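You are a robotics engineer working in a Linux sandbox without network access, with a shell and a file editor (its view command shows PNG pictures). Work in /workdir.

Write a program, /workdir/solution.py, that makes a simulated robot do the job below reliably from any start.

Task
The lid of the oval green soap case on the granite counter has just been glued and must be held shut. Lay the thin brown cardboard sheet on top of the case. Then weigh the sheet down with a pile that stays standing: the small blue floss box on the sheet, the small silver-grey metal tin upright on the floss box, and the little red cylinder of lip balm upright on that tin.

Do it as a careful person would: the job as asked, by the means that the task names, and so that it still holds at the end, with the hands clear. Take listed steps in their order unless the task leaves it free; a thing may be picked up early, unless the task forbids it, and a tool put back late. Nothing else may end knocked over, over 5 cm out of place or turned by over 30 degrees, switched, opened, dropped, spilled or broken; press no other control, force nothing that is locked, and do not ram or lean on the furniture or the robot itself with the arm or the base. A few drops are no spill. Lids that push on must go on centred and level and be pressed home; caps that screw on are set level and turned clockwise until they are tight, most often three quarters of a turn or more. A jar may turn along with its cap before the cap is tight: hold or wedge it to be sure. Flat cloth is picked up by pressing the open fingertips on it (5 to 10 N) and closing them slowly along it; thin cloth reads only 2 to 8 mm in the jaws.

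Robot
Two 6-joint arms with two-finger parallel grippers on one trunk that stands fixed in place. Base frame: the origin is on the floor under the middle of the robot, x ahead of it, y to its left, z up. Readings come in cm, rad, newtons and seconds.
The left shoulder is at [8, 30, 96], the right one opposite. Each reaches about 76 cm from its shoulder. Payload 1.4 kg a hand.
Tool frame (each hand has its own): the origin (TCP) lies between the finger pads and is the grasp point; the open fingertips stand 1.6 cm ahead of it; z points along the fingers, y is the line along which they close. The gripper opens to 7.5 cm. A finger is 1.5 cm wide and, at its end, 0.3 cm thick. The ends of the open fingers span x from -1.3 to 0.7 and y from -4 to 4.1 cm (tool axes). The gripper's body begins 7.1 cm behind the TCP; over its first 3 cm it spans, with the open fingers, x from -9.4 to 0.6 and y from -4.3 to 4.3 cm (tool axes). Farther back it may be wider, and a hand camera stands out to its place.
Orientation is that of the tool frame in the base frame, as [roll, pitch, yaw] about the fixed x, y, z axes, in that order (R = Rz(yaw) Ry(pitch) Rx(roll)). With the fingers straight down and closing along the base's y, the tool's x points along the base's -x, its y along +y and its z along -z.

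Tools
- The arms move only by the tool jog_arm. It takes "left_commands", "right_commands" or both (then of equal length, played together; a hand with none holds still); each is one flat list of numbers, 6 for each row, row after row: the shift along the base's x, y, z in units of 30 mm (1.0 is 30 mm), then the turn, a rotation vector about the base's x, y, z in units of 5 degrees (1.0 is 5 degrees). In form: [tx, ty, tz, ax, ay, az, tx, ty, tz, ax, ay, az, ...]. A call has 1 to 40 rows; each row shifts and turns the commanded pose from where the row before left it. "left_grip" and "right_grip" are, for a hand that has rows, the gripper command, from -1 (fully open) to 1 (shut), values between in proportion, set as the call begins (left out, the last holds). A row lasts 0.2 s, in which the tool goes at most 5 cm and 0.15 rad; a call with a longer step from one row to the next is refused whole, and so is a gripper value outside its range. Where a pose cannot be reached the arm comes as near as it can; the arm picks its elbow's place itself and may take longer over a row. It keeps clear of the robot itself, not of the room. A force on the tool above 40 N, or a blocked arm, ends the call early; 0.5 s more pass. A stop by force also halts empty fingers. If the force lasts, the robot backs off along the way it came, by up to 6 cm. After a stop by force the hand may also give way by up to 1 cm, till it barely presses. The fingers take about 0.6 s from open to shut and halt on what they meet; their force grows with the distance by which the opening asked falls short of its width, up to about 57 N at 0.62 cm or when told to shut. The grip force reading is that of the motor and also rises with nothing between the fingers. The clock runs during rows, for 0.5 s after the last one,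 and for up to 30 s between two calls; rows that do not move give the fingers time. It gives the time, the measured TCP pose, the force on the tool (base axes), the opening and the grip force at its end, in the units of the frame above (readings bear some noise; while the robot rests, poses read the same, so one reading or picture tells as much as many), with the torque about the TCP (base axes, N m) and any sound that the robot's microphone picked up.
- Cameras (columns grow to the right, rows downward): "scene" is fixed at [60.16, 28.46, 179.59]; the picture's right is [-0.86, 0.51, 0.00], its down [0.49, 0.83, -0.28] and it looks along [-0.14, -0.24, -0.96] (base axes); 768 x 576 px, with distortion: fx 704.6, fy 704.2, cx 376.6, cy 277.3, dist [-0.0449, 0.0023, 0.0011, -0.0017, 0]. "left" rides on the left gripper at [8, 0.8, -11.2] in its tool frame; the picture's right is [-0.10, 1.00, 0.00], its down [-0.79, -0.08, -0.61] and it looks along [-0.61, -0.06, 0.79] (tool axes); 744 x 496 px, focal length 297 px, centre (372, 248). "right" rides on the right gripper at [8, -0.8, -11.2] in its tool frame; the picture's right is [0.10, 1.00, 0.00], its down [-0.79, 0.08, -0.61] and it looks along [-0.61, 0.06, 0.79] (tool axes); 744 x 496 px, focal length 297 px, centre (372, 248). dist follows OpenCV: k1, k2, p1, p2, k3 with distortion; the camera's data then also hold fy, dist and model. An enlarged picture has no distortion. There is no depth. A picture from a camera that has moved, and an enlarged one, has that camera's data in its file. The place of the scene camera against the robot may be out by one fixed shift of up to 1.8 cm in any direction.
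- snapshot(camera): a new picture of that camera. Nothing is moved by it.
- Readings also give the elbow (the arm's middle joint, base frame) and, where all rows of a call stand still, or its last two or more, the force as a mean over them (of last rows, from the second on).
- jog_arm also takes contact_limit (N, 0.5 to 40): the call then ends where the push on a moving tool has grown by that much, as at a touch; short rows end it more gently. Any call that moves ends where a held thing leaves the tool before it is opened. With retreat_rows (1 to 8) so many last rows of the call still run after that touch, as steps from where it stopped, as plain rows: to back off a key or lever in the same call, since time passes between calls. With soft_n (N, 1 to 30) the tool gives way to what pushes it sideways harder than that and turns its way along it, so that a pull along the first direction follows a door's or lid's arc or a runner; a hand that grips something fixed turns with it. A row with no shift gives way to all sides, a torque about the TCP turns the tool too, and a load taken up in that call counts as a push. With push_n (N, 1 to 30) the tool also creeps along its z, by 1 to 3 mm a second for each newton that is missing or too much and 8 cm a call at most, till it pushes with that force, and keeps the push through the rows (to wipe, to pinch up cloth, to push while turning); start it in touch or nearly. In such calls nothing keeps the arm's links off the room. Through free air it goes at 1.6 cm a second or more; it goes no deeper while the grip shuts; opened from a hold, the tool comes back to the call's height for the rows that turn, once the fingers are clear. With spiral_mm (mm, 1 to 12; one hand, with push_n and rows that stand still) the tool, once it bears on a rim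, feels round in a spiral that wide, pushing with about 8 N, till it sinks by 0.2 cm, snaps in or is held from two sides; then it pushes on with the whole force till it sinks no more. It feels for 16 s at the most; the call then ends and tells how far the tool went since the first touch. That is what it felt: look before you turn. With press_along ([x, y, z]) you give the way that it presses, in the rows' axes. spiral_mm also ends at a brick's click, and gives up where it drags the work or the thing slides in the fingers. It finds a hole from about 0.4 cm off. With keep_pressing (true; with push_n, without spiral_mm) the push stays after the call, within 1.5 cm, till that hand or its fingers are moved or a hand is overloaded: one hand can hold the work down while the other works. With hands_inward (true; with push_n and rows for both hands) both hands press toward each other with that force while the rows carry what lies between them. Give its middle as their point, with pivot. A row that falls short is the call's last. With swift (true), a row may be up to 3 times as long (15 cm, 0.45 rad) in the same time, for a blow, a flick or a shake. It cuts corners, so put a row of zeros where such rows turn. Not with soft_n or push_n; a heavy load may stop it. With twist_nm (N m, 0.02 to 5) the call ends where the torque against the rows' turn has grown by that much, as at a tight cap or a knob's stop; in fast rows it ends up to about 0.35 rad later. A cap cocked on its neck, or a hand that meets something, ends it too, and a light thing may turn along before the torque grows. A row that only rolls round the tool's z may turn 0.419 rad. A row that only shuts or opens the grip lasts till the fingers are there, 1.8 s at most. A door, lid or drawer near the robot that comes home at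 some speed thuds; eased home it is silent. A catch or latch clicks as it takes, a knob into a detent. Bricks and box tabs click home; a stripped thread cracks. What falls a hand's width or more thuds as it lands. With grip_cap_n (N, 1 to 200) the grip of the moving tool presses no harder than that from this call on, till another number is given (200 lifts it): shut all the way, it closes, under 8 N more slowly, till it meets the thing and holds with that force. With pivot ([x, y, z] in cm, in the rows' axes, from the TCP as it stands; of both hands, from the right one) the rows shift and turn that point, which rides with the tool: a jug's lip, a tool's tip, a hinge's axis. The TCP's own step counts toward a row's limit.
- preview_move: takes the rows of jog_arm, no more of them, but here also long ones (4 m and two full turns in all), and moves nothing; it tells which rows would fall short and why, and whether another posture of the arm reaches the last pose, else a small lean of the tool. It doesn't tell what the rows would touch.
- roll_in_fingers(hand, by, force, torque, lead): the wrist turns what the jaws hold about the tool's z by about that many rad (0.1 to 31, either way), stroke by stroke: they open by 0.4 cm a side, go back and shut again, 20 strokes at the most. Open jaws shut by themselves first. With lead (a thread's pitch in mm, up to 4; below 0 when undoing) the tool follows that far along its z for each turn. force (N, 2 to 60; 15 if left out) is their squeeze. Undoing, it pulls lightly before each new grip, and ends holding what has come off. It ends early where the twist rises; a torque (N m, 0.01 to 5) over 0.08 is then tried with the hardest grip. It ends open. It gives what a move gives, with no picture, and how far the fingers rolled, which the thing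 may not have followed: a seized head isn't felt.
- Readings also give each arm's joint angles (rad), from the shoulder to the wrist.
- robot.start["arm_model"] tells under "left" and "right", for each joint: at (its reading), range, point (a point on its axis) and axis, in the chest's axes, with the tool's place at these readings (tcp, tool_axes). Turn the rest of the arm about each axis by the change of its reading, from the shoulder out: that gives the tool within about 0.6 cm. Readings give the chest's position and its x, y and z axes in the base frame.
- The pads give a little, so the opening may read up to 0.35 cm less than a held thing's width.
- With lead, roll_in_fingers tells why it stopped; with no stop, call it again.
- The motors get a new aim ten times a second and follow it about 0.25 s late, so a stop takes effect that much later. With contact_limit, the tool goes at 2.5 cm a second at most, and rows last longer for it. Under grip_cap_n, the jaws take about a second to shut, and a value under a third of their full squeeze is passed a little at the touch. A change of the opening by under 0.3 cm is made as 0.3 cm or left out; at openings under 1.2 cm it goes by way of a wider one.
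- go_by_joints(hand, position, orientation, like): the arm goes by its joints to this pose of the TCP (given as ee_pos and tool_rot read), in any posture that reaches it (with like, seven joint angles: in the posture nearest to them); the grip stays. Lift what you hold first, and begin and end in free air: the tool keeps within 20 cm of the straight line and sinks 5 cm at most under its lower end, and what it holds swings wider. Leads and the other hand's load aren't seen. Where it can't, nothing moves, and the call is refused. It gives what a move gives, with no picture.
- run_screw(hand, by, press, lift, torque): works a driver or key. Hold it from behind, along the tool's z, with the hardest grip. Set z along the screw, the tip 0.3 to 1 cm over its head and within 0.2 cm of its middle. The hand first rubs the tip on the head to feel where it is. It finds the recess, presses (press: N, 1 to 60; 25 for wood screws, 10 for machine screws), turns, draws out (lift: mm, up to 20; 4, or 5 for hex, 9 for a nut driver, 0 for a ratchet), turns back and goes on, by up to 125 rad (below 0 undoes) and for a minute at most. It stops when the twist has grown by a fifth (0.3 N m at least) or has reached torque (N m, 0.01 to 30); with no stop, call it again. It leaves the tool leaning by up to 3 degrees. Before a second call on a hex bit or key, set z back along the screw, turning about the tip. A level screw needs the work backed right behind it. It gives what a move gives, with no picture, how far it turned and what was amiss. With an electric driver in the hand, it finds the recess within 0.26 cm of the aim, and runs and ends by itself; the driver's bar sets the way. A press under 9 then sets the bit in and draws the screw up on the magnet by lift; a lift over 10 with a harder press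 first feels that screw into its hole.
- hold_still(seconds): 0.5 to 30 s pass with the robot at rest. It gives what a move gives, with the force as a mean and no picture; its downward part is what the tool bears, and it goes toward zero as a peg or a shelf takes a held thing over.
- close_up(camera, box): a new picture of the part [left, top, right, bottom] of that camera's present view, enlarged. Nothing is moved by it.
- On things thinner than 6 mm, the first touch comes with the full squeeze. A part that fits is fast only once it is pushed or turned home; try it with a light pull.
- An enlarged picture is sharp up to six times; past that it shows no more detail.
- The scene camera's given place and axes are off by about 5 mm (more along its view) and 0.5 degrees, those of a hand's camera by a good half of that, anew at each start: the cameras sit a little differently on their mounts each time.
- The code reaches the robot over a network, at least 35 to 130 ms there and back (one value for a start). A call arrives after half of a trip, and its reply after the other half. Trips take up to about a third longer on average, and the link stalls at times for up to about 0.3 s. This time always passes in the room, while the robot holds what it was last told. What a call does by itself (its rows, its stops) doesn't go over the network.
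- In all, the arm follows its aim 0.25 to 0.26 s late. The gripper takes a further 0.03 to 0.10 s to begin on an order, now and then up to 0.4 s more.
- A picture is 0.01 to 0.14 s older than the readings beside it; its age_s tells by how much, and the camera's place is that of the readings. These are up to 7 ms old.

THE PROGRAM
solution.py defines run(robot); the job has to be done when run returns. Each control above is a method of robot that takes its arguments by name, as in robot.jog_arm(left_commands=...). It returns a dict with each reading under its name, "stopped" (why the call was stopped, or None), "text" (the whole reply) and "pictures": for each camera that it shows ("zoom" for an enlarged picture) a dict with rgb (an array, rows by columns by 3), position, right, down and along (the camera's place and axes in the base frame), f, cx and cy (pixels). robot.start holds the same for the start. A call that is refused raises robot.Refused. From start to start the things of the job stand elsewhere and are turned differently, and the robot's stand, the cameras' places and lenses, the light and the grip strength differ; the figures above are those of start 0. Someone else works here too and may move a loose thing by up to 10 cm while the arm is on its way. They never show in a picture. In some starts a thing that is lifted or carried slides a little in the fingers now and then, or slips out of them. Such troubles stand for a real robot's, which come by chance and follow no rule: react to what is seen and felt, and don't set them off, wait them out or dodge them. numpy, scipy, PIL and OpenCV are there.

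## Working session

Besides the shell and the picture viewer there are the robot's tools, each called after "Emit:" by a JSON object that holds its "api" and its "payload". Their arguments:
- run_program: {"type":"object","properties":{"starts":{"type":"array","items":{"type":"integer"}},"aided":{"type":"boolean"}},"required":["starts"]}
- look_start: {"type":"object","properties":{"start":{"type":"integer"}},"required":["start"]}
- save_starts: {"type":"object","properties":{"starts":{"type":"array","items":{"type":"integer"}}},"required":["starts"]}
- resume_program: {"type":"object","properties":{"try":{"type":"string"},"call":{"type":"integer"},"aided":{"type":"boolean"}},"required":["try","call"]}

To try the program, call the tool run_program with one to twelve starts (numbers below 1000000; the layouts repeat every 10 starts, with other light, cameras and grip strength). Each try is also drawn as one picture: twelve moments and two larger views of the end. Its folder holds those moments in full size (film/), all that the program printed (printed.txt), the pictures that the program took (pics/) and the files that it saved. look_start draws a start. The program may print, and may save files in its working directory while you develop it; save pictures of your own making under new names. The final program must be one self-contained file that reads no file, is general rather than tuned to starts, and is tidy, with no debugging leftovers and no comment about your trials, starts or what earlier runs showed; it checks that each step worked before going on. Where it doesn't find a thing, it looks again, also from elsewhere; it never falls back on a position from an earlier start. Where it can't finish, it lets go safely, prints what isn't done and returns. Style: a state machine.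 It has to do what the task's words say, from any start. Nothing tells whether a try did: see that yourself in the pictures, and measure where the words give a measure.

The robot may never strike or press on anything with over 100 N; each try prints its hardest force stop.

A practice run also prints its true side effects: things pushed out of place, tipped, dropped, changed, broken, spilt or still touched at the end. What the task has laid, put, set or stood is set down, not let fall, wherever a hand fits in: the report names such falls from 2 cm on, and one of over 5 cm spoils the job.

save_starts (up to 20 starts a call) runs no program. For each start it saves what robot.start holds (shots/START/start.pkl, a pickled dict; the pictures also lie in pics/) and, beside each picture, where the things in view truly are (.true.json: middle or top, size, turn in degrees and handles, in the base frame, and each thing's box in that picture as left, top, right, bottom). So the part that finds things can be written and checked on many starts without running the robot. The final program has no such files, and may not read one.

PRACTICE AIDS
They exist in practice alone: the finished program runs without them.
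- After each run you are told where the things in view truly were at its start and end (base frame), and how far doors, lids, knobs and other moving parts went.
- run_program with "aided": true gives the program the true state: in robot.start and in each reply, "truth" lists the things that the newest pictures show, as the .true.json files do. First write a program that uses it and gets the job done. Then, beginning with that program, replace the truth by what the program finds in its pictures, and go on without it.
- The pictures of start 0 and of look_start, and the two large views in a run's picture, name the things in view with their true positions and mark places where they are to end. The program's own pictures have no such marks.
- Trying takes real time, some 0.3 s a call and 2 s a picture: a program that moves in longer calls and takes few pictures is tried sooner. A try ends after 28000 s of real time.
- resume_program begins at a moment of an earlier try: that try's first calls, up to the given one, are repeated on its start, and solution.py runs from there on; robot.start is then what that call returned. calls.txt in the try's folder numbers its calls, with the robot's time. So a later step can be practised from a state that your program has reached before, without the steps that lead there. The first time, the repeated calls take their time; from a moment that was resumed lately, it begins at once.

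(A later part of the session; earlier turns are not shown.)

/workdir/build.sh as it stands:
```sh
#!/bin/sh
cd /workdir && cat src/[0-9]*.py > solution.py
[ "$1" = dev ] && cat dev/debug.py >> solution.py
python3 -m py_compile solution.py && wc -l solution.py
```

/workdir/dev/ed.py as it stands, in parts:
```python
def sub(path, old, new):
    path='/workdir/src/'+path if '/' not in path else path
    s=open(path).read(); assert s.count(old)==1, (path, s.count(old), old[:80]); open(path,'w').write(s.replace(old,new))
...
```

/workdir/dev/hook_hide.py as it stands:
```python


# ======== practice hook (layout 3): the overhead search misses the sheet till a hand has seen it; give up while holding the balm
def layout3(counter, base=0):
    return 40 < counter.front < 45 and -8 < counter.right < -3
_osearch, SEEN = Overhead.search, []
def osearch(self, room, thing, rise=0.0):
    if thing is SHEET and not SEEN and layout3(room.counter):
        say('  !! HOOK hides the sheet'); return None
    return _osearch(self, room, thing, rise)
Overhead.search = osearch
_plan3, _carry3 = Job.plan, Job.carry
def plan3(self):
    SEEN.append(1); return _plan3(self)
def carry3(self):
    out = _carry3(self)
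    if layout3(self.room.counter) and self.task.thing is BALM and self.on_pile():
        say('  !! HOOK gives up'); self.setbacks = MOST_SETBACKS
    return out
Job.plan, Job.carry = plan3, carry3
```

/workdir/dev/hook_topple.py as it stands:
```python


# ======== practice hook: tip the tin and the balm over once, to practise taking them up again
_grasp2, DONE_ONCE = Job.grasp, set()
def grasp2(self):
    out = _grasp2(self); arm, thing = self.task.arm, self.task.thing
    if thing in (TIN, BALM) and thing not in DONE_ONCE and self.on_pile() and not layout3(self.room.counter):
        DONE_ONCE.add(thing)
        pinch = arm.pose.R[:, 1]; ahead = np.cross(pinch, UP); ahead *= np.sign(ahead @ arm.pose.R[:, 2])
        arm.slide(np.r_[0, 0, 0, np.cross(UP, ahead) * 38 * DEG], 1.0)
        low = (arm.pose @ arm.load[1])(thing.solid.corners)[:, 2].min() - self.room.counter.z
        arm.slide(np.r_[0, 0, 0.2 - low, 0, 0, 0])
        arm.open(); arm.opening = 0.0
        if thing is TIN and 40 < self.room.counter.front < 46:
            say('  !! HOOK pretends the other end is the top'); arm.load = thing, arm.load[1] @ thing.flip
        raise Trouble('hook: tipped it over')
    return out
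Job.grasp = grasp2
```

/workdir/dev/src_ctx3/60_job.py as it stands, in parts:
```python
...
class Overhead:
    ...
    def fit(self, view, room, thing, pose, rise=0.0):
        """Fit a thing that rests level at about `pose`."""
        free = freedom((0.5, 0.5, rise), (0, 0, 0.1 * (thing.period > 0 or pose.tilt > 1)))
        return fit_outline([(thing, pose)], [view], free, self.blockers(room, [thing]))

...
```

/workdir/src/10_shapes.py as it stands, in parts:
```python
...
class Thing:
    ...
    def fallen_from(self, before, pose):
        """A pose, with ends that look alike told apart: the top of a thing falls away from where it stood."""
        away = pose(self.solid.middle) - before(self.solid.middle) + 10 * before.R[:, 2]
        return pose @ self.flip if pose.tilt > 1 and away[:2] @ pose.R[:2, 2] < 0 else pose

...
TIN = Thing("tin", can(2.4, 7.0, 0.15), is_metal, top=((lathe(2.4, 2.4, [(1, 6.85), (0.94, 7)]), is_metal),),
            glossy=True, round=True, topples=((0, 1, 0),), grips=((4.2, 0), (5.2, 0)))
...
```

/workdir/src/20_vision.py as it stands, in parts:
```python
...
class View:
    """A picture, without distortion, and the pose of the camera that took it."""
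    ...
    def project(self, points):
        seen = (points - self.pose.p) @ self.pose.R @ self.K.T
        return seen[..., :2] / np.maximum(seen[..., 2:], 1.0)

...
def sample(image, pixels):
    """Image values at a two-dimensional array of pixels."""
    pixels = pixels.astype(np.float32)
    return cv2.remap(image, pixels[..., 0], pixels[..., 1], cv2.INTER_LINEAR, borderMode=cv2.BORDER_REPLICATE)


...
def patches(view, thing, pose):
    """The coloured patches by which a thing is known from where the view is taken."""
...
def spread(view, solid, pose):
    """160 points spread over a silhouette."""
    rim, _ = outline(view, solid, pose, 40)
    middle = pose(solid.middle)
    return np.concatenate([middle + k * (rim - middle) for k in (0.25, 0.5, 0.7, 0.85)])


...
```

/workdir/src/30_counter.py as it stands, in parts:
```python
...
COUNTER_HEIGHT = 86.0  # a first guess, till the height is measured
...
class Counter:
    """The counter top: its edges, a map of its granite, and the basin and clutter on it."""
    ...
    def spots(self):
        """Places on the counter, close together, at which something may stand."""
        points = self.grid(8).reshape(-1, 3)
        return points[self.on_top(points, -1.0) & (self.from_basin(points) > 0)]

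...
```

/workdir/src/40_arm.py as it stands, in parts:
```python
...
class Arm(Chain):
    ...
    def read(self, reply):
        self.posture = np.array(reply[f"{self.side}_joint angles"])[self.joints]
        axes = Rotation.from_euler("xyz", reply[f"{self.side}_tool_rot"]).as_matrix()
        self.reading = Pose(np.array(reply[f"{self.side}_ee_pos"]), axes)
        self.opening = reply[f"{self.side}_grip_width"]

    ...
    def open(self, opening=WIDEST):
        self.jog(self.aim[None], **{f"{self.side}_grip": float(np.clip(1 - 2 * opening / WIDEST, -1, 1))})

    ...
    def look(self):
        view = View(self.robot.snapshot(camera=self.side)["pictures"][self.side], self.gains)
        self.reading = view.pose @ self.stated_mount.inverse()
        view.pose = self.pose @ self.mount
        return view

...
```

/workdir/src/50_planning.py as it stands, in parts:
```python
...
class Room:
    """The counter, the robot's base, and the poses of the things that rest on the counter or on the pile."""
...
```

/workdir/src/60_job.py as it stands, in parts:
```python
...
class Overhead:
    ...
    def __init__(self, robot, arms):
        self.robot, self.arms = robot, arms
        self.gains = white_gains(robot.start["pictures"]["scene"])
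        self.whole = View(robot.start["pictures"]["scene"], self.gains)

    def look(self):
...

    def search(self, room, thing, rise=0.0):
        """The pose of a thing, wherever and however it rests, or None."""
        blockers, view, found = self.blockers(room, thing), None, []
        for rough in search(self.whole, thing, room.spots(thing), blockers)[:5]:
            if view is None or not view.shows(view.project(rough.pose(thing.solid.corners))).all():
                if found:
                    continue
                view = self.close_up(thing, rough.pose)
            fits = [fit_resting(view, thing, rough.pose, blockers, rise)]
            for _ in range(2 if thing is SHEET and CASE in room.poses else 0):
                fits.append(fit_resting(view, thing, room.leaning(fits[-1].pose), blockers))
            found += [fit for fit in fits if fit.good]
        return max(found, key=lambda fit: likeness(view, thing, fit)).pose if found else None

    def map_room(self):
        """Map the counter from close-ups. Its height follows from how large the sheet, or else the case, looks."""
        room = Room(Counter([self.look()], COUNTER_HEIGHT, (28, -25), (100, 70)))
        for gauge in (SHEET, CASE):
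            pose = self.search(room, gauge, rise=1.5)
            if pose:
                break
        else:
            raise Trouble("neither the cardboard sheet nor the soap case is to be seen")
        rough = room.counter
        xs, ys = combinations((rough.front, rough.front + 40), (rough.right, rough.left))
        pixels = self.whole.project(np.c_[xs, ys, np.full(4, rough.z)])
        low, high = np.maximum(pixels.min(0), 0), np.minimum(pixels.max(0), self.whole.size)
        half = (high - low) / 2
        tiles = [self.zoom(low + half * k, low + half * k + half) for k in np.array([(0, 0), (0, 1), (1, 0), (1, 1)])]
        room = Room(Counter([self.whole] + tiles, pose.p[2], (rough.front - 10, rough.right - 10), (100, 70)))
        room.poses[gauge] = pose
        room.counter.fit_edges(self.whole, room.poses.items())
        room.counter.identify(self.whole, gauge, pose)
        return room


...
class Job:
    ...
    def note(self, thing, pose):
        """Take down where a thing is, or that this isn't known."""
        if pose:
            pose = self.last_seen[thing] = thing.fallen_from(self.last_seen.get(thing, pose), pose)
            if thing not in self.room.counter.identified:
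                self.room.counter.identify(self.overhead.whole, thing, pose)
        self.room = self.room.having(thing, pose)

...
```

```bash
cd /workdir && python3 - <<'E'
exec(open('dev/ed.py').read())
sub(J,'''        self.whole = View(robot.start["pictures"]["scene"], self.gains)
''','''        self.whole = self.mapped = View(robot.start["pictures"]["scene"], self.gains)
''')
sub(J,'''    def search(self, room, thing, rise=0.0):
''','''    def lookalike(self, room, thing, pose):
        """Much else is as grey as the tin: it hasn't come to a new place if that looks as it did when it was mapped."""
        first = room.counter.identified.get(thing)
        if thing is not TIN or first is None or np.linalg.norm(pose(thing.solid.middle) - first.mean(0)) < 4:
            return False
        pixels = self.whole.project(spread(self.whole, patches(self.whole, thing, pose)[-1][0], pose))[None]
        return np.median(np.abs(sample(self.whole.smooth, pixels) - sample(self.mapped.smooth, pixels)).max(-1)) < 18

    def search(self, room, thing, rise=0.0):
''')
sub(J,'''        for rough in search(self.whole, thing, room.spots(thing), blockers)[:5]:
''','''        roughs = search(self.whole, thing, room.spots(thing), blockers)
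        for rough in [fit for fit in roughs if not self.lookalike(room, thing, fit.pose)][:5]:
''')
sub(J,'''        room = Room(Counter([self.look()], COUNTER_HEIGHT, (28, -25), (100, 70)))
''','''        self.mapped = self.look()
        room = Room(Counter([self.mapped], COUNTER_HEIGHT, (28, -25), (100, 70)))
''')
sub(J,'''        """Take down where a thing is, or that this isn't known."""
        if pose:
            pose = self.last_seen[thing] = thing.fallen_from(self.last_seen.get(thing, pose), pose)
''','''        """Take down where a thing is, or that this isn't known. Only a clear view is kept to tell its ends apart."""
        if pose:
            pose = thing.fallen_from(self.last_seen.get(thing, pose), pose)
            if all(arm.parked for arm in self.arms):
                self.last_seen[thing] = pose
''')
E
./build.sh dev; awk 'length>120{print FILENAME": "FNR}' src/*.py; cat dev/debug.py; cat src/40_arm.py
```

```text
1994 solution.py


# ======== dev wrapper
import pickle, time, traceback
np.set_printoptions(precision=2, suppress=True, linewidth=200)
LOG, FITS, STATE = [], [], {'truth': None, 'state': '', 'n': 0}
def say(*a):
    LOG.append(' '.join(str(x) for x in a))
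_vinit = View.__init__
def vinit(self, picture, gains):
    _vinit(self, picture, gains); picture['gains'] = gains; self.picture = picture; self.truth = STATE['truth']; self.call = STATE['n']
View.__init__ = vinit
_fit = fit_outline
def fit_outline(group, views, free, blockers=()):
    f = _fit(group, views, free, blockers)
    v = views[0]; kind = 'hand' if v.size[0] == 744 else 'zoom' if v.K[0, 0] > 900 else 'scene'
    tw = group[0][1].twist_to(f.pose)
    if (kind != 'scene' or f.gone and STATE['state'] not in ('map', 'survey', 'recover')) and f.visible > 0.1:
        say(f"   fit#{len(FITS)} {kind} {group[0][0].name}x{len(group)} d{tw[:3]} r{np.degrees(tw[3:]).round(1)} e{f.edge:.2f} c{f.colour:.2f} v{f.visible:.2f}{'' if f.good else ' GONE' if f.gone else ' BAD'}")
    FITS.append(dict(state=STATE['state'], kind=kind, picture=v.picture, pose=tuple(v.pose), group=[(t.name, tuple(p)) for t, p in group], free=free,
                     blockers=[(s.corners, tuple(p)) for s, p in blockers], fit=(tuple(f.pose), *f[1:]), truth=v.truth))
    return f
_locate = Arm.locate
def locate(self, view, counter, blockers):
    before, d = self.pose, self.doubt(self.posture)
    ok = _locate(self, view, counter, blockers)
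    tw = before.twist_to(self.pose)
    say(f"   locate {self.side} {'ok' if ok else '--'} doubt {d:.2f} d{tw[:3]} r{np.degrees(tw[3:]).round(1)}")
    return ok
Arm.locate = locate
_slide = Arm.slide
def slide(self, twist, step=0.6):
    before = self.pose
    _slide(self, twist, step)
    got = before.twist_to(self.pose)
    say(f"     slide {twist[:3]} {np.degrees(twist[3:]).round(1)} got {got[:3]} {np.degrees(got[3:]).round(1)} F{np.round(STATE['reply'][self.side + '_ft_force']).astype(int)}")
Arm.slide = slide
JOINTS = []
_jog = Arm.jog
def jog(self, aims, **k):
    before, load = self.posture, self.load
    try: _jog(self, aims, **k)
    except Trouble:
        say(f"   !! at {self.pose.p} opening {self.opening} over counter {self.pose.p[2] - STATE['job'].room.counter.z:.1f}"); raise
    JOINTS.append((self.side, STATE['state'], load and load[0].name, before, aims[-1], self.lead, self.posture))
Arm.jog = jog
_load = fit_load
def fit_load(view, thing, tool, seat, blockers):
    n, m = len(LOG), len(FITS); f = _load(view, thing, tool, seat, blockers); del LOG[n:]; del FITS[m + 1:]
    FITS[m]['fit'] = (tuple(f.pose), *f[1:]); tw = (tool @ seat).twist_to(f.pose); t = [t for t in view.truth or [] if t['name'] == {'tin': 'small tin'}.get(thing.name, thing.name)]
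    arm = STATE['job'].task.arm
    say(f"   load#{m} t={STATE['clock']:.0f} at {tool.p.round(1)} d{tw[:3].round(1)} r{np.degrees(np.linalg.norm(tw[3:])):.0f} e{f.edge:.2f} c{f.colour:.2f}{'' if f.good else ' BAD'} tilt {np.degrees(f.pose.tilt):.0f} w{arm.opening} g{STATE['reply'][arm.side + '_gripper_force']}", f"true {t[0]['tilt']} {(f.pose(thing.solid.middle) - t[0]['centre']).round(1)}" if t else '')
    return f
SPENT = {}
class Spy:
    def __init__(self, robot):
        self.robot, self.start, self.Refused = robot, robot.start, robot.Refused
        STATE['truth'] = robot.start.get('truth')
    def __getattr__(self, name):
        def call(**k):
            t0 = time.time(); r = getattr(self.robot, name)(**k); STATE['n'] += 1; key = name + k.get('camera', '')[:1]; SPENT[key] = SPENT.get(key, np.zeros(2)) + (1, time.time() - t0)
            if r.get('truth') is not None: STATE['truth'] = r['truth']
            if r.get('clock'): STATE['clock'] = r['clock']
            if 'left_ft_force' in r: STATE['reply'] = r
            for word in ('out of reach', 'thud', 'sound', 'heard'):
                if word in r.get('text', ''): say('   !!', STATE['n'], [l for l in r['text'].split('\n') if word in l][0][:200]); break
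            if r.get('stopped'): say('   !! stopped', r['stopped'])
            return r
        return call
def wrap(name):
    f = getattr(Job, name)
    def g(self):
        STATE['state'] = name; say(f"{name.upper()} call {STATE['n']} t={STATE.get('clock', 0):.0f}")
        try:
            out = f(self)
        except Trouble as t:
            say('  TROUBLE', t); raise
        t = self.task
        if name == 'plan' and out is State.REACH: say(f"  {t.thing.name} {t.arm.side} merit {t.merit:.2f} yaw {np.degrees(heading(t.pick.R[:, 2])):.0f} pitch {180 - np.degrees(t.pick.tilt):.0f} spot {t.spot} goal tilt {np.degrees(t.goal.tilt):.0f} grip {(self.room.poses[t.thing].inverse() @ t.pick).p if t.thing in self.room.poses else ''}")
        if name == 'calibrate': say('  base', self.room.base, [a.errors[:3] for a in self.arms], [self.room.poses[CASE](CASE.solid.middle) - t['centre'] for t in self.robot.start.get('truth') or [] if t['name'] == 'soap box'])
        if name == 'grasp': say(f"  opening {t.arm.opening}")
        return out
    setattr(Job, name, g)
for s in State:
    if hasattr(Job, s.name.lower()): wrap(s.name.lower())
def run(robot):
    t0 = time.time(); job = None
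    try:
        job = STATE['job'] = Job(Spy(robot)); job.run()
    except Exception:
        print(traceback.format_exc()[-700:])
    say({k: v.round().tolist() for k, v in SPENT.items()}); open('log.txt', 'w').write('\n'.join(LOG) + '\n')
    pickle.dump(FITS, open('fits.pkl', 'wb')); pickle.dump(JOINTS, open('joints.pkl', 'wb'))
    if job.room: pickle.dump({k: v for k, v in vars(job.room.counter).items() if k not in ('slab', 'corner', 'identified')}, open('counter.pkl', 'wb'))
    print(f"stacked {job.room.stacked() if job.room else 0} setbacks {job.setbacks} detours {job.detours} calls {STATE['n']} real {time.time() - t0:.0f}s")
# ---------------------------------------------------------------- the arms

WIDEST = 7.5
BLADE = np.array([(0.45, 0, 1.55), (0.45, 0.15, 1.55), (-0.6, 0, 1.55), (-0.6, 0.15, 1.55),
                  (0.8, 0, -4.9), (0.8, 2, -4.9), (-5.5, 0, -4.9), (-1, 2, -4.9)])
FINGERS = {side: Thing("finger", Solid(BLADE * [1, side, 1]), is_dark) for side in (1, -1)}
ROOTS = {side: block((-9.4, 0.7), (0, 2.4 * side), (-7.1, -4.9)) for side in (1, -1)}
RAIL = block((-9.4, 0.8), (-4.3, 4.3), (-9, -5))
MOTOR = Solid(lathe(1, 1, [(3, -9), (3.6, -15), (4.2, -18), (4.2, -27)], 8).corners - [4.45, 0, 0])
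STALK = block((-1.5, 7.6), (-1.2, 1.2), (-12.4, -11.6))
CAMERA = block((-1, 1), (-1, 1), (-2, 0))
BERTH = block((-12, 12), (-7.5, 7.5), (-40, 4.5))
CUBE = block((-1, 1), (-1, 1), (-1, 1)).corners


def gripper(opening):
    """The (solid, pose) pairs of a gripper in its tool frame; the two blades come first."""
    jaws = {side: standing((0, side * opening / 2, 0)) for side in (1, -1)}
    return ([(FINGERS[side].solid, jaw) for side, jaw in jaws.items()]
            + [(ROOTS[side], jaw) for side, jaw in jaws.items()] + [(RAIL, ORIGIN)])


def span(twists):
    """Length of twists, a turn counting as the way of a point 25 cm from its axis."""
    return np.linalg.norm(twists * [1, 1, 1, 25, 25, 25], axis=-1)


class Chain:
    """An arm's kinematics, and a Kalman filter for how far its tool truly is from where the motors tell."""

    # The causes of that error: shift, turn and scale of the map, offsets of the joints, shift and turn of the tool.
    SPREADS = np.repeat([2.0, 0.5 * DEG, 0.004, 3 * DEG, 0.4, 2 * DEG], [3, 3, 1, 6, 3, 3])
    SCATTER = np.diag(np.repeat([0.1, 0.2 * DEG], 3) ** 2)

    def __init__(self, model, chest):
        self.joints = np.any(model["axis"], axis=1)
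        self.zero = np.array(model["at"])[self.joints]
        self.low, self.high = (np.array(model["range"])[self.joints] + [0.03, -0.03]).T
        self.points = np.array(model["point"])[self.joints] + chest
        self.axes = np.array(model["axis"])[self.joints]
        self.axes /= np.linalg.norm(self.axes, axis=1, keepdims=True)
        self.tool = Pose(model["tcp"] + chest, Rotation.from_matrix(np.transpose(model["tool_axes"])).as_matrix())
        upper, fore = np.diff(self.points[1:4], axis=0)
        self.low[2] = self.zero[2] - np.arccos(upper @ fore / np.linalg.norm(upper) / np.linalg.norm(fore)) + 0.3
        self.errors, self.doubts = np.zeros(len(self.SPREADS)), np.diag(self.SPREADS ** 2)

    def nominal(self, postures):
        """Tool poses as the motors tell them, their Jacobians, and the places of the joints."""
        frame, pivots, axes = ORIGIN, [], []
        for point, axis, angles in zip(self.points, self.axes, (postures - self.zero).T):
            turn = rotation(np.multiply.outer(angles, axis))
            frame = frame @ Pose(point - turn @ point, turn)
            pivots.append(frame(point))
            axes.append(frame.R @ axis)
        tool, pivots, axes = frame @ self.tool, np.stack(pivots, -2), np.stack(axes, -2)
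        return tool, np.concatenate([np.cross(axes, tool.p[..., None, :] - pivots), axes], -1).swapaxes(-1, -2), pivots

    def causes(self, tool, jacobian):
        """The twist of the tool that each cause of error brings about."""
        arms = tool.p - self.tool.p
        in_tool, scale = np.zeros_like(jacobian), np.zeros_like(jacobian[..., :1])
        in_tool[..., :3, :3] = in_tool[..., 3:, 3:] = tool.R
        scale[..., :3, 0] = arms
        return np.concatenate([lever(arms), scale, jacobian, in_tool], -1)

    def forward(self, postures):
        tool, jacobian, _ = self.nominal(postures)
        return tool.twisted(self.causes(tool, jacobian) @ self.errors)

    def facing(self, poses):
        """Postures that face an array of poses, from which to solve for them."""
        postures = np.tile([0.0, 0.3, 1.7, 0.3, np.pi / 2, 0.0], (len(poses.p), 1))
        postures[:, 0] = self.axes[0, 2] * heading(poses.p - self.points[0])
        return postures

    def solve(self, poses, seed):
        """Postures for an array of poses, and how far each keeps from the joints' limits (-1: out of reach)."""
        weights = np.array([0.05, 0.05, 0.05, 1, 1, 1])
        postures = np.broadcast_to(seed, (len(poses.p), 6))
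        for _ in range(30):
            tool, jacobian, _ = self.nominal(postures)
            miss = tool.twisted(self.causes(tool, jacobian) @ self.errors).twist_to(poses) * weights
            if np.abs(miss).max() < 2e-4:
                break
            jacobian = jacobian * weights[:, None]
            across = jacobian.swapaxes(1, 2)
            step = (across @ np.linalg.solve(jacobian @ across + 1e-3 * np.eye(6), miss[..., None]))[..., 0]
            step /= np.maximum(1, np.abs(step).max(1, keepdims=True) / 0.5)
            postures = np.clip(postures + step, self.low, self.high)
        slack = np.minimum(postures - self.low, self.high - postures).min(1)
        return postures, np.where(np.abs(miss).max(1) < 3e-3, slack, -1.0)

    def doubt(self, postures):
        """Uncertainty of the true tool pose, as a span."""
        causes = self.causes(*self.nominal(postures)[:2])
        return span(np.sqrt(np.einsum("...ij,jk,...ik->...i", causes, self.doubts, causes)))

    def learn(self, posture, error, covariance):
        """Take in a measured error, unless it is at odds with the earlier ones."""
        causes = self.causes(*self.nominal(posture)[:2])
        surprise = error - causes @ self.errors
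        trust = np.linalg.inv(causes @ self.doubts @ causes.T + covariance + self.SCATTER)
        if surprise @ trust @ surprise > 60:
            return False
        gain = self.doubts @ causes.T @ trust
        self.errors = self.errors + gain @ surprise
        self.doubts = self.doubts - gain @ causes @ self.doubts
        return True


class Arm(Chain):
    """One arm of the robot with its gripper and camera."""

    FRICTION = np.array([0.15, 0.62, 0.45, 0.35, 0.21, 0.21]) * DEG

    def __init__(self, robot, side):
        super().__init__(robot.start["arm_model"][side], np.array(robot.start["chest position"]))
        self.robot, self.side = robot, side
        self.shoulder = self.points[0]
        self.read(robot.start)
        self.gains = white_gains(robot.start["pictures"][side])
        self.first_view = View(robot.start["pictures"][side], self.gains)
        self.stated_mount = self.mount = self.reading.inverse() @ self.first_view.pose
        self.aim, self.lead, self.load = self.posture, np.zeros(6), None
        self.other, self.mishaps = None, []

    def read(self, reply):
        self.posture = np.array(reply[f"{self.side}_joint angles"])[self.joints]
        axes = Rotation.from_euler("xyz", reply[f"{self.side}_tool_rot"]).as_matrix()
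        self.reading = Pose(np.array(reply[f"{self.side}_ee_pos"]), axes)
        self.opening = reply[f"{self.side}_grip_width"]

    @property
    def pose(self):
        return self.reading.twisted(self.causes(*self.nominal(self.posture)[:2]) @ self.errors)

    def parts(self, opening):
        return gripper(opening) + [(MOTOR, ORIGIN), (STALK, ORIGIN), (CAMERA, self.mount)]

    def skin(self, opening, load=None):
        """Points on the hand and on a (thing, pose) in it, and the distance that each is to keep from all else."""
        points = np.concatenate([pose(solid.skin) for solid, pose in self.parts(opening)])
        margins = np.where(points[:, 2] > -0.5, 0.4, 0.8)
        if load:
            points = np.r_[points, load[1](load[0].solid.skin)]
        return points, np.r_[margins, np.full(len(points) - len(margins), 0.5)]

    def clearance(self, room, tools, skin, without=()):
        """The room that each point of the hand has to spare at each of an array of tool poses."""
        points, margins = tools(skin[0]), skin[1]
        from_other = BERTH.distance(self.other.pose.inverse()(points))
        return np.minimum.reduce([room.from_things(points, without), room.from_furniture(points), from_other]) - margins

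    def misgivings(self, tools):
        """How much tool poses are like those at which something went wrong."""
        return sum(np.exp(-span(tools.twist_to(mishap)) / 5) for mishap in self.mishaps)

    @property
    def empty(self):
        return self.load is None or self.opening < 0.5 * min(self.load[0].size) - 0.1

    @property
    def rest_posture(self):
        rest = aimed([self.shoulder * [1, 1, 0] + (18, 0, COUNTER_HEIGHT + 16)], [0.0], 30 * DEG)
        return self.solve(rest, self.facing(rest))[0][0]

    @property
    def parked(self):
        return np.abs(self.posture - self.rest_posture).max() < 0.2

    def held(self):
        return [(self.load[0].solid, self.pose @ self.load[1])] if self.load else []

    def jaws(self):
        """What hides things from the hand's own camera."""
        tool = self.pose
        return [(solid, tool @ pose) for solid, pose in gripper(self.opening)]

    def bulk(self):
        """What hides things from the scene camera."""
        tool, pivots = self.pose, self.nominal(self.posture)[2]
        links = [Solid(np.r_[a + 4.5 * CUBE, b + 4.5 * CUBE]) for a, b in zip(pivots[1:4], pivots[2:5])]
        return [(solid, tool @ pose) for solid, pose in self.parts(self.opening)] + [(link, ORIGIN) for link in links]

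    # ---- moving

    def jog(self, aims, **options):
        """Give the joints one aim after the other."""
        for first in range(0, len(aims), 39):
            part = aims[first:first + 39]
            tools = self.nominal(np.r_[[self.aim], part, part[-1:]])[0]
            rows = tools.at(np.s_[:-1]).twist_to(tools.at(np.s_[1:])) / np.repeat([3, 5 * DEG], 3)
            reply = self.robot.jog_arm(**{f"{self.side}_commands": rows.ravel().tolist()}, **options)
            self.read(reply)
            self.aim = part[-1]
            if reply["stopped"] or "out of reach" in reply["text"]:
                self.aim, self.lead = self.posture, np.zeros(6)
                if "left the tool" in reply["text"]:
                    self.opening = 0.0
                else:
                    self.mishaps.append(self.pose)
                raise Trouble(f"the {self.side} arm was stopped: {reply['stopped'] or 'out of reach'}")

    def trace(self, postures, step):
        """Postures along straight lines through the given ones, at most `step` apart and closer at both ends."""
        fine = np.concatenate([np.linspace(a, b, 12) for a, b in zip(postures, postures[1:])])
        tools = self.nominal(fine)[0]
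        way = np.r_[0, np.cumsum(span(tools.at(np.s_[:-1]).twist_to(tools.at(np.s_[1:]))) + 1e-9)]
        count = np.arange(2 + int(way[-1] / step + min(2.0, way[-1] / step)))
        marks = np.r_[0, np.cumsum(np.minimum(3, 1 + np.minimum(count, count[::-1])))]
        return np.array([np.interp(marks * way[-1] / marks[-1], way, angles) for angles in fine.T]).T

    def follow(self, postures, step):
        """Go through postures, with each joint's aim ahead by as much as friction holds the joint back.

        The shoulder's friction grows with the stretch of the arm; FRICTION holds for half a metre.
        """
        stretch = np.hypot(*(self.forward(postures[-1]).p - self.shoulder)[:2])
        aims, friction = [self.aim], self.FRICTION * [1, stretch / 50, 1, 1, 1, 1]
        low, high = np.minimum(self.low - 0.03, self.aim), np.maximum(self.high + 0.03, self.aim)
        for change in np.diff(self.trace(postures, step), axis=0):
            lead = np.clip(self.lead + 6 * change, -friction, friction)
            aims.append(np.clip(aims[-1] + change + lead - self.lead, low, high))
            self.lead = lead
        self.jog(np.array(aims[1:]))

    def slide(self, twist, step=0.6):
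        """Move the tool in a straight line."""
        shares = np.linspace(0, 1, 2 + int(span(twist) / 2))[1:]
        poses = self.forward(self.posture).twisted(np.outer(shares, twist))
        self.follow(np.r_[[self.posture], self.solve(poses, self.posture)[0]], step)

    def settle(self, goal, tolerance=0.2):
        """Slide to a pose and take up what the soft joints leave of the way."""
        for _ in range(5):
            twist = self.pose.twist_to(goal)
            if np.abs(twist[:3]).max() < tolerance and np.abs(twist[3:]).max() < 0.1 * tolerance:
                return
            self.slide(twist)
        if np.linalg.norm(goal.p - self.pose.p) > tolerance + 0.6:
            raise Trouble(f"the {self.side} hand is held up")

    def lower(self, goal):
        """Sink to a pose, or till the tool stays behind because it is borne, and leave no push. Whether it is borne."""
        shortfall, unpressed = 0.0, (self.aim, self.lead)
        for _ in range(8):
            twist, height = self.pose.twist_to(goal), self.pose.p[2]
            if -twist[2] < (0.45 if shortfall else 0.2) or shortfall > 0.8:
                break
            steer, sink = 0.6 * (twist[2] < -0.6), min(1.2, 0.08 - 0.6 * twist[2])
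            self.slide(np.r_[steer * twist[:2], -sink, steer * twist[3:]], 0.3)
            sunk = height - self.pose.p[2]
            if sunk < 0.4 * sink:
                shortfall += sink - sunk
            else:
                shortfall, unpressed = 0.0, (self.aim, self.lead)
        if shortfall:
            aim, self.lead = unpressed
            self.jog(aim[None])
        return shortfall > 0

    def open(self, opening=WIDEST):
        self.jog(self.aim[None], **{f"{self.side}_grip": float(np.clip(1 - 2 * opening / WIDEST, -1, 1))})

    def shut(self, force):
        self.jog(np.tile(self.aim, (6, 1)), grip_cap_n=force, **{f"{self.side}_grip": 1.0})

    # ---- seeing

    def look(self):
        view = View(self.robot.snapshot(camera=self.side)["pictures"][self.side], self.gains)
        self.reading = view.pose @ self.stated_mount.inverse()
        view.pose = self.pose @ self.mount
        return view

    def find_fingers(self):
        """Correct the camera's place on the hand by where it sees the open fingers."""
        views = [self.first_view, self.look()]
        for view in views:
            view.pose = self.stated_mount
        fingers = [(FINGERS[side], standing((0, side * WIDEST / 2, 0))) for side in (1, -1)]
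        fit = fit_outline(fingers, views, freedom([0.3] * 3, [0.005] * 3), gripper(WIDEST)[2:])
        if fit.edge > 0.35:
            self.mount = fingers[0][1] @ fit.pose.inverse() @ self.stated_mount

    def locate(self, view, counter, blockers):
        """Learn from the granite in a view that was just taken where the hand truly is."""
        doubt = self.doubt(self.posture)
        searches = (60, 12, 4) if doubt > 2 else (24, 6) if doubt > 0.6 else (10, 4)
        placed = counter.place_camera(view, blockers + self.jaws() + self.held(), searches)
        if placed is None:
            return False
        camera, covariance = placed
        tool = camera @ self.mount.inverse()
        carry = lever(tool.p - camera.p)
        learnt = self.learn(self.posture, self.reading.twist_to(tool), carry @ covariance @ carry.T)
        view.pose = self.pose @ self.mount
        return learnt
```

```bash
cd /workdir && cat src/50_planning.py; cat dev/ev.sh
```

```text
# ---------------------------------------------------------------- planning

STANDOFF = 7.0
HOVER = 3.5
JUT = 2.8
CRAMPED = -1.8


class Room:
    """The counter, the robot's base, and the poses of the things that rest on the counter or on the pile."""

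    PLINTH = block((-8, 17), (-42, 42), (78, 85.5))
    CLUTTER_HEIGHT = 20.0

    def __init__(self, counter):
        self.counter, self.base, self.poses = counter, np.zeros(3), {}

    def solids(self, without=()):
        return [(thing.solid, pose) for thing, pose in self.poses.items() if thing not in without]

    def from_things(self, points, without=(), far=6.0):
        out = np.full(points.shape[:-1], far)
        for solid, pose in self.solids(without):
            near = np.linalg.norm(points - pose(solid.middle), axis=-1) < solid.radius + far
            out[near] = np.minimum(out[near], solid.distance(pose.inverse()(points[near])))
        return out

    def from_furniture(self, points):
        counter = self.counter
        wall = counter.left - points[..., 1]
        clutter = np.maximum(counter.from_clutter(points), points[..., 2] - counter.z - self.CLUTTER_HEIGHT)
        slab = counter.slab.distance(counter.corner.inverse()(points))
        return np.minimum.reduce([wall, clutter, slab, self.PLINTH.distance(points - self.base)])

    def having(self, thing, pose):
        """The room as it would be with a thing at another pose, or without it."""
        other = copy.copy(self)
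        other.poses = {key: value for key, value in {**self.poses, thing: pose}.items() if value is not None}
        return other

    def top_of(self, thing):
        return self.poses[thing](thing.size[2] * UP)

    def bears(self, support):
        """Whether something rests on a thing."""
        feet = np.array([np.r_[pose(thing.solid.middle)[:2], pose(thing.solid.corners)[:, 2].min() - 0.2]
                         for thing, pose in self.poses.items()])
        return np.any(support.solid.distance(self.poses[support].inverse()(feet)) < 0.1 * (feet[:, 2] > self.counter.z))

    def flattened(self, pose):
        return standing(np.r_[pose.p[:2], self.counter.z], heading(pose.R[:, 0]))

    def leaning(self, pose):
        """The pose of a sheet that lies at about `pose` with a part of it on the case."""
        flat = self.flattened(pose)
        props = (flat.inverse() @ self.poses[CASE])(CASE.solid.corners)
        props = props[np.all(np.abs(props[:, :2]) < SHEET.size[:2] / 2, axis=1)]
        planes = Solid(np.r_[props, SHEET.solid.corners * [1, 1, 0], [-UP]]).planes
        plane = max(planes[planes[:, 2] > 0.1], key=lambda plane: plane[3] / plane[2])
        return flat @ Pose(-plane[3] / plane[2] * UP, rotation(np.cross(UP, plane[:3])))

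    def stacked(self):
        """How many things of the pile, from the case up, stand as they should."""
        for count, (support, thing) in enumerate(zip(PILE, PILE[1:]), 1):
            if support not in self.poses or thing not in self.poses or self.poses[thing].tilt > 0.1:
                return count
            offset = self.poses[thing].p - self.top_of(support)
            if np.hypot(*offset[:2]) > min(1.6, support.size[0] / 4) or abs(offset[2]) > 0.5:
                return count
        return len(PILE)

    def spots(self, thing):
        """Places, close together, at which a thing may have come to rest: on the counter or on another thing."""
        spots = [self.counter.spots()]
        for support, pose in self.poses.items():
            if pose.tilt < 0.1:
                xs, ys = combinations(*(np.arange(1.3 - half, half - 1.2, 0.6) for half in support.size[:2] / 2))
                spots.append(pose(np.c_[xs, ys, np.full(len(xs), support.size[2])]))
        spots = np.concatenate(spots)
        if thing in self.counter.identified:
            spots = spots[self.counter.from_clutter(spots) >= 0.2 + 0.4 * min(thing.size)]
        return spots[self.from_things(spots + 0.25 * UP) > 0]

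    def free_spots(self, thing, count):
        """Places on the counter at which a thing could stand by itself within easy reach, the best first."""
        counter, spots = self.counter, self.counter.spots()
        radius = np.hypot(*thing.size[:2]) / 2
        from_edge = np.minimum.reduce([spots[:, 0] - counter.front, spots[:, 1] - counter.right,
                                       counter.from_basin(spots)]) - radius
        from_others = np.minimum.reduce([self.from_things(spots + 2 * UP, [thing], 15.0), counter.left - spots[:, 1],
                                         counter.from_clutter(spots) - 1]) - radius
        merits = (np.minimum(from_others, 7) + np.minimum(from_edge, 2) - 0.3 * (spots[:, 0] - counter.front)
                  + 0.2 * np.minimum(np.linalg.norm(spots - self.poses.get(CASE, ORIGIN).p, axis=1), 25))
        out = []
        for k in np.argsort(-merits):
            if min(from_edge[k], from_others[k]) > 0.7 and all(np.linalg.norm(spots[k] - spot) > 3 for spot in out):
                out.append(spots[k])
        return out[:count]


def route(arm, room, goal, wanted=2.5):
    """Postures by which an arm gets to a goal posture, well clear of everything and with its load kept low."""
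    skin = arm.skin(arm.opening, arm.load)
    ends = arm.forward(np.array([arm.posture, goal]))
    spare = arm.clearance(room, ends, skin).min(1)
    lifts, backs = combinations((0, 2, 4, 7, 10, 14), (0, 4, 9))
    layers = [arm.posture[None]]
    for share in (0, 0.5, 1):
        seed = arm.posture + share * (goal - arm.posture)
        place = ends.p[0] + share * (ends.p[1] - ends.p[0])
        places = place + np.outer(lifts, UP) - np.outer(backs, level(heading(place - arm.shoulder)))
        layers.append(arm.solve(Pose(places, np.tile(arm.forward(seed).R, (len(places), 1, 1))), seed)[0])
    layers.append(goal[None])

    def effort(before, after):
        i, j = combinations(range(len(before)), range(len(after)))
        start, stop = arm.forward(before).at(i), arm.forward(after).at(j)
        cost = span(start.twist_to(stop))
        if arm.load:
            counter, way = room.counter, np.linspace(start.p, stop.p, 5)
            exposed = ~counter.on_top(way, 2.0) | (counter.from_basin(way) < 3.0)
            cost *= 1 + (0.1 * (way[..., 2] - counter.z) + 2.0 * exposed).mean(0)
        return cost.reshape(len(before), -1)

    @cache
    def risk(layer, i, j):
        before, after = layers[layer][i], layers[layer + 1][j]
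        length = span(arm.forward(before).twist_to(arm.forward(after)))
        tools = arm.forward(np.linspace(before, after, 2 + int(length / 1.5)))
        away = np.linalg.norm(tools.p[:, None] - ends.p, axis=-1)
        clear = arm.clearance(room, tools, skin).min(1)
        if np.any(clear < np.minimum(0, (spare - 0.1 + 0.1 * away).min(1))):
            return np.inf
        return 15 * length * np.maximum(np.minimum(wanted, (spare + 0.4 * away).min(1)) - clear, 0).mean()

    efforts = [effort(before, after) for before, after in zip(layers, layers[1:])]
    totals = efforts[0][0, :, None, None] + efforts[1][:, :, None] + efforts[2] + efforts[3][:, 0]
    best, chosen = np.inf, None
    for flat in np.argsort(totals, axis=None):
        cost, nodes = totals.flat[flat], (0, *np.unravel_index(flat, totals.shape), 0)
        if cost > best - 2:
            break
        for layer in (0, 3, 1, 2):
            cost += risk(layer, nodes[layer], nodes[layer + 1]) if cost < best else 0
        if cost < best:
            best, chosen = cost, nodes
    if chosen is None:
        raise Trouble(f"the {arm.side} arm has no clear way")
    return np.array([layer[k] for layer, k in zip(layers, chosen)])


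def backed(tools, share=1.0):
    return tools.shifted(-share * STANDOFF * tools.R[..., 2])


def opening_for(thing, pose=ORIGIN):
    """How far to open the fingers round a thing; one that lies on its side leaves them less room."""
    return 5.0 if thing is SHEET else min(WIDEST, max(thing.size[:2]) + (1.2 if pose.tilt > 1 else 2.4))


def holds(thing, toppled):
    """Tool poses in a thing's frame by which to hold it, in arrays that come to the same once it is held."""
    if thing is SHEET:
        half_x, half_y, half_z = thing.size / 2
        edges = [((x, -half_y, half_z), 90 * DEG) for x in (-7.5, -5, 0, 5, 7.5)] + [((-half_x, 0, half_z), 0.0)]
        ends, backs = combinations((0, np.pi), (0.0, 0.3, 0.6))
        for (place, inward), skew, roll in product(edges, (-20, -10, 0, 10, 20), (-90, 90)):
            tools = aimed(place - np.outer(backs, level(inward)), inward + skew * DEG + 0 * ends, 90 * DEG, roll * DEG)
            yield standing((0, 0, 0), ends) @ tools
    else:
        yaws = np.arange(0, 360, 10 if thing.round else 90) * DEG
        grips, pitches, ends = thing.grips, range(20, 86, 5), [ORIGIN]
        if toppled:
            grips = product((thing.grips[0][0], thing.grips[-1][0]), (max(0.3, 2.3 - thing.size[0] / 2), 1.0))
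            pitches, ends = (50, 60, 70, 80, 90, 100, 115, 130, 145), [ORIGIN, thing.flip]
        for (height, back), pitch, end in product(grips, pitches, ends):
            yield end @ aimed(height * UP - back * level(yaws), yaws, pitch * DEG)


def seated(thing, seat):
    """How a thing sits in the tool once the fingers have shut on it: in their middle, a flat one square to them."""
    if thing is SHEET:
        axis = seat.R[:, 2]
        seat = ORIGIN.twisted(np.r_[0, 0, 0, np.cross(axis, (0, np.sign(axis[1]), 0))]) @ seat
    return seat.shifted((0, -seat(thing.solid.middle)[1], 0))


def leaned(poses, yaws, lean, rise):
    """Poses tipped down toward `yaws` and raised."""
    return poses.twisted(np.c_[np.outer(rise, UP), np.cross(UP, level(yaws)) * lean[:, None]])


def rate(arm, room, thing, tools, opening):
    """How well an arm can come to each tool pose, work the fingers there and leave; minus infinity: not at all."""
    merits = np.full(len(tools.p), -np.inf)
    skin = arm.skin(opening)
    tips = skin[0][:, 2] > -0.5
    ahead = tools.R[..., 2] + tools.R[..., 0] * tools.R[:, 2, 2:]
    askew = 1 - np.cos(heading(tools.p - arm.shoulder) - heading(ahead))
    live = np.nonzero(askew < 1.2)[0]
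    clear = np.full((len(live), len(tips)), np.inf)
    for share in (0, 1, 0.6, 0.3):
        clear = np.minimum(clear, arm.clearance(room, backed(tools.at(live), share), skin, [thing]))
        free = (clear.min(1) > -0.4) & (clear[:, tips].min(1) > -0.1)
        live, clear = live[free], clear[free]
        if not len(live):
            return merits
    tools = tools.at(live)
    postures, slack = arm.solve(tools, arm.facing(tools))
    for other in (backed(tools), tools.shifted(2 * UP)):
        slack = np.minimum(slack, arm.solve(other, postures)[1] + 0.05)
    strain = (0.5 * np.exp(-clear[:, tips].min(1) / 0.4) + np.exp(-clear[:, ~tips].min(1) / 0.7)
              + 4 * np.maximum(-clear.min(1), 0) + np.exp(-np.abs(slack) / 0.2) + 0.3 * askew[live]
              + arm.misgivings(tools))
    merits[live] = np.where(slack > 0.02, -strain, -np.inf)
    return merits


def best_pick(arm, room, thing, group):
    """Merit and tool pose of the best way to take up a thing by one of a group of holds, and how it will sit."""
    k, lean = combinations(range(len(group.p)), np.array([3, 6, 9, 12, 15] if thing is SHEET else [0]) * DEG)
    tools = room.poses[thing] @ group.at(k)
    tools = leaned(tools, heading(tools.R[..., 2]), lean, np.minimum(10 * lean, 0.9))
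    beyond = np.maximum(np.abs(group.p[k]) - thing.solid.corners.max(0), 0).sum(1)
    merits = rate(arm, room, thing, tools, opening_for(thing, room.poses[thing]))
    merits -= 4 * lean + (lean > 13 * DEG) + beyond
    best = merits.argmax()
    return merits[best], tools.at(best), seated(thing, group.at(k[best]).inverse())


def best_place(arm, room, thing, spot, seat, rest):
    """Merit and pose of the best way for a thing, which sits in the tool at `seat`, to touch down on a spot.

    A thing that is to rest on its side is best laid across the line from the shoulder, to be taken up again.
    """
    if thing is SHEET:
        swings, leans, edge, price = 50, (3, 6, 9, 12), 3.5 if spot[2] > room.counter.z + 1 else 7.0, 4
    elif rest.tilt > 1:
        swings, leans, edge, price = 90, (0,), 0.0, 0
    else:
        swings, leans, edge, price = 50, (0, -5, 5, -10, 10), thing.size[0] / 2, 8
    swing, lean = combinations(np.arange(-swings, swings + 1, 10) * DEG, np.array(leans) * DEG)
    bearing = heading(spot - arm.shoulder)
    goals = standing(spot, bearing + swing - heading((rest @ seat.inverse()).R[:, 2]))
    goals = leaned(goals, bearing + swing, lean, edge * np.abs(np.sin(lean))) @ rest
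    merits = rate(arm, room, thing, goals @ seat.inverse(), opening_for(thing, rest)) - price * np.abs(lean)
    merits -= 2 * (rest.tilt > 1) * np.abs(goals.R[..., 2] @ level(bearing))
    merits[room.from_things(goals(thing.solid.skin) + 0.5 * UP, [thing]).min(1) < 0] = -np.inf
    return merits.max(), goals.at(merits.argmax())


# A thing is taken with the tool at `pick`, sits in it at `seat`, and touches down on its `spot` in the pose `goal`.
Plan = namedtuple("Plan", "merit arm thing pick seat goal spot")
NO_PLAN = Plan(-np.inf, *[None] * 6)


def picks(arms, room, thing):
    """Plans, as yet without a goal, to take up a thing: the best first."""
    plans = []
    for arm, group in product(arms, list(holds(thing, room.poses[thing].tilt > 1))):
        merit, pick, seat = best_pick(arm, room, thing, group)
        if thing is not SHEET:
            hold = seat.inverse()
            merit -= 0.6 * abs(130 * DEG - hold.tilt) + 0.2 * np.hypot(*hold.p[:2]) + hold.p[2] / thing.size[2] - 0.6
        plans.append(Plan(merit, arm, thing, pick, seat, None, None))
    return sorted(plans, key=lambda plan: -plan.merit)


def plan_move(plans, room, spot, rest=ORIGIN):
    """The best of the plans to take up a thing, carried on till it rests on a spot."""
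    best = NO_PLAN
    for plan in plans:
        if plan.merit > best.merit:
            merit, goal = best_place(plan.arm, room, plan.thing, spot, plan.seat, rest)
            if plan.merit + merit > best.merit:
                best = plan._replace(merit=plan.merit + merit, goal=goal, spot=spot)
    return best


def best_drag(arm, room, goal):
    """A plan, without a spot, to set the fingertips on the sheet and draw it over the counter into the pose `goal`."""
    pose = room.poses[SHEET]
    xs, ys, swings, pitches = combinations((-5, 0, 5), (-2.5, 0, 2.5), np.arange(-40, 41, 20), (25, 40))
    touches = pose(np.c_[xs, ys, np.full(len(xs), SHEET.size[2])])
    tools = aimed(touches, heading(touches - arm.shoulder) + swings * DEG, pitches * DEG)
    tools = tools.shifted(1.2 * UP - BLADE[0, 2] * tools.R[..., 2])
    seats = tools.inverse() @ room.flattened(pose)
    tips = np.array([(0, side * opening_for(SHEET) / 2, BLADE[0, 2]) for side in (1, -1)])
    on_sheet = np.all(np.abs(seats.inverse()(tips)[..., :2]) < SHEET.size[:2] / 2 - 1, axis=(1, 2))
    on_counter = room.counter.on_top((goal @ seats.inverse())(tips), 1.2).all(1)
    merits = (sum(rate(arm, room, SHEET, ends, opening_for(SHEET)) for ends in (tools, goal @ seats.inverse()))
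              - 0.1 * np.hypot(xs, ys) - 0.5 * (touches[:, 2] - room.counter.z))
    merits[~(on_sheet & on_counter)] = -np.inf
    best = merits.argmax()
    return Plan(merits[best], arm, SHEET, tools.at(best), seats.at(best), goal, None)


def plan_drag(arms, room, spot):
    """A plan to make the sheet jut out over the counter's front edge, from where a hand can bring it to a spot."""
    flat, goals = room.flattened(room.poses[SHEET]), []
    turns = round(heading(flat.R[:, 0]) / (90 * DEG))
    for aside in (0, -2, 2, -4.5, 4.5, -8, 8):
        place = room.counter.front + SHEET.size[turns % 2] / 2 - JUT, flat.p[1] + aside, room.counter.z
        goal = standing(place, turns * 90 * DEG)
        way = flat.twisted(np.outer(np.linspace(0, 1, 12), flat.twist_to(goal)))
        clear = room.from_things(way(SHEET.solid.skin) + UP, [SHEET]).min(1)
        if clear.min() > min(clear[0], 0) - 0.4 and clear[-1] > 0 and place[1] > room.counter.right + 6:
            goals.append((np.minimum(clear, 1.5).mean() + min(clear[-1], 1.5) - 0.2 * abs(aside), goal))
    for _, goal in sorted(goals, key=lambda pair: -pair[0])[:3]:
        drag = max((best_drag(arm, room, goal) for arm in arms), key=lambda plan: plan.merit)
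        after = room.having(SHEET, goal)
        merit = 0.3 * drag.merit + plan_move(picks(arms, after, SHEET), after, spot).merit - 0.5
        if merit > -np.inf:
            return drag._replace(merit=merit)
    return NO_PLAN


def plan_fetch(arms, room, thing, spot):
    """The best plan to bring a thing to a spot or, for a sheet that is hard to get hold of, to drag it first."""
    plans = [plan_move(picks(arms, room, thing), room, spot)]
    if thing is SHEET and plans[0].merit < -3.5:
        plans.append(plan_drag(arms, room, spot))
    return max(plans, key=lambda plan: plan.merit)


def plan_step(arms, room, thing, spot, movable, cramped):
    """A plan to fetch a thing or, if that is too cramped, to set one of the `movable` things aside first."""
    chosen = NO_PLAN if room.bears(thing) else plan_fetch(arms, room, thing, spot)
    best = chosen.merit
    for mover in movable if best <= cramped else ():
        without = room if mover is thing else room.having(mover, None)
        if room.bears(mover) or without.bears(thing):
            continue
        if mover is thing or plan_fetch(arms, without, thing, spot).merit > best + 0.6:
            plans, pose = picks(arms, room, mover), room.poses[mover]
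            rests = [ORIGIN, mover.resting(pose.R)] if pose.tilt > 1 else [ORIGIN]
            for rest, aside in product(rests, room.free_spots(mover, 8)):
                first = plan_move(plans, room, aside, rest)
                if 0.5 * first.merit - 0.6 > best:
                    second = plan_fetch(arms, room.having(mover, first.goal), thing, spot)
                    if 0.5 * first.merit + second.merit - 0.4 > best:
                        best, chosen = 0.5 * first.merit + second.merit - 0.4, first
    return chosen


def plan_landing(plan, room):
    """A plan renewed for the load as it sits: upright on its spot, else aside, if need be on its side."""
    arm, (thing, seat) = plan.arm, plan.arm.load
    spots = [plan.spot] + room.free_spots(thing, 8)
    lying = thing.resting((plan.goal if plan.goal.tilt > 1 else arm.pose @ seat).R)
    best = NO_PLAN
    for rest, (rank, spot) in product((ORIGIN, lying), enumerate(spots)):
        price = 0.2 * rank + 5 * (spot[2] < plan.spot[2] - 1) + 6 * (rest is lying)
        if -price > best.merit and (rest is ORIGIN or spot[2] < room.counter.z + 1):
            merit, goal = best_place(arm, room, thing, spot, seat, rest)
            if merit - price > best.merit:
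                best = plan._replace(merit=merit - price, seat=seat, goal=goal, spot=spot)
    if best is NO_PLAN:
        raise Trouble(f"there is no place for the {thing.name}")
    return best


def lift_off(arm, room):
    """The shift that lifts a load and takes it away from whatever stands close by."""
    points, margins = arm.skin(arm.opening, arm.load)
    shifts = np.r_[[(0, 0, 0)], 1.5 * level(np.arange(8) * 45 * DEG)] + 2 * UP
    way = arm.pose(points) + np.multiply.outer((0.3, 0.6, 1.0), shifts)[:, :, None]
    clear = np.minimum(room.from_things(way) - margins, 1.0).min(-1).sum(0)
    crowded = (room.from_furniture(way[-1]) - margins).min(-1) < 0
    return shifts[np.argmax(clear - 5 * crowded - 0.2 * np.linalg.norm(shifts, axis=1))]


#!/bin/sh
# events of runs: slides, troubles, stops
for d in /workdir/runs/$1*/; do echo "== $(basename $d)"; python3 - "$d" <<'PY'
import sys,re
last=''
for l in open(sys.argv[1]+'log.txt'):
    m=re.search(r'load#.* d\[(.*?)\] r(\d+)',l); show=False
    if re.match(r'^[A-Z_]+ call',l): last=l.split()[0]
    if m:
        d=[float(x) for x in m.group(1).split()]; show=max(map(abs,d))>.45 or int(m.group(2))>5 or 'BAD' in l
    if show or '!!' in l or 'TROUBLE' in l or ' merit ' in l: print(re.sub(r' +',' ',(last[:5]+' ' if ' merit ' not in l else '')+l.strip()).replace(' 0.',' .').replace('-0.','-.').replace('cardboard ','')[:150])
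PY
done
```

```bash
cd /workdir && ./build.sh dev && cat dev/hook_hide.py dev/hook_topple.py >> solution.py && python3 -m py_compile solution.py && echo ok
```

```text
1994 solution.py
ok
```

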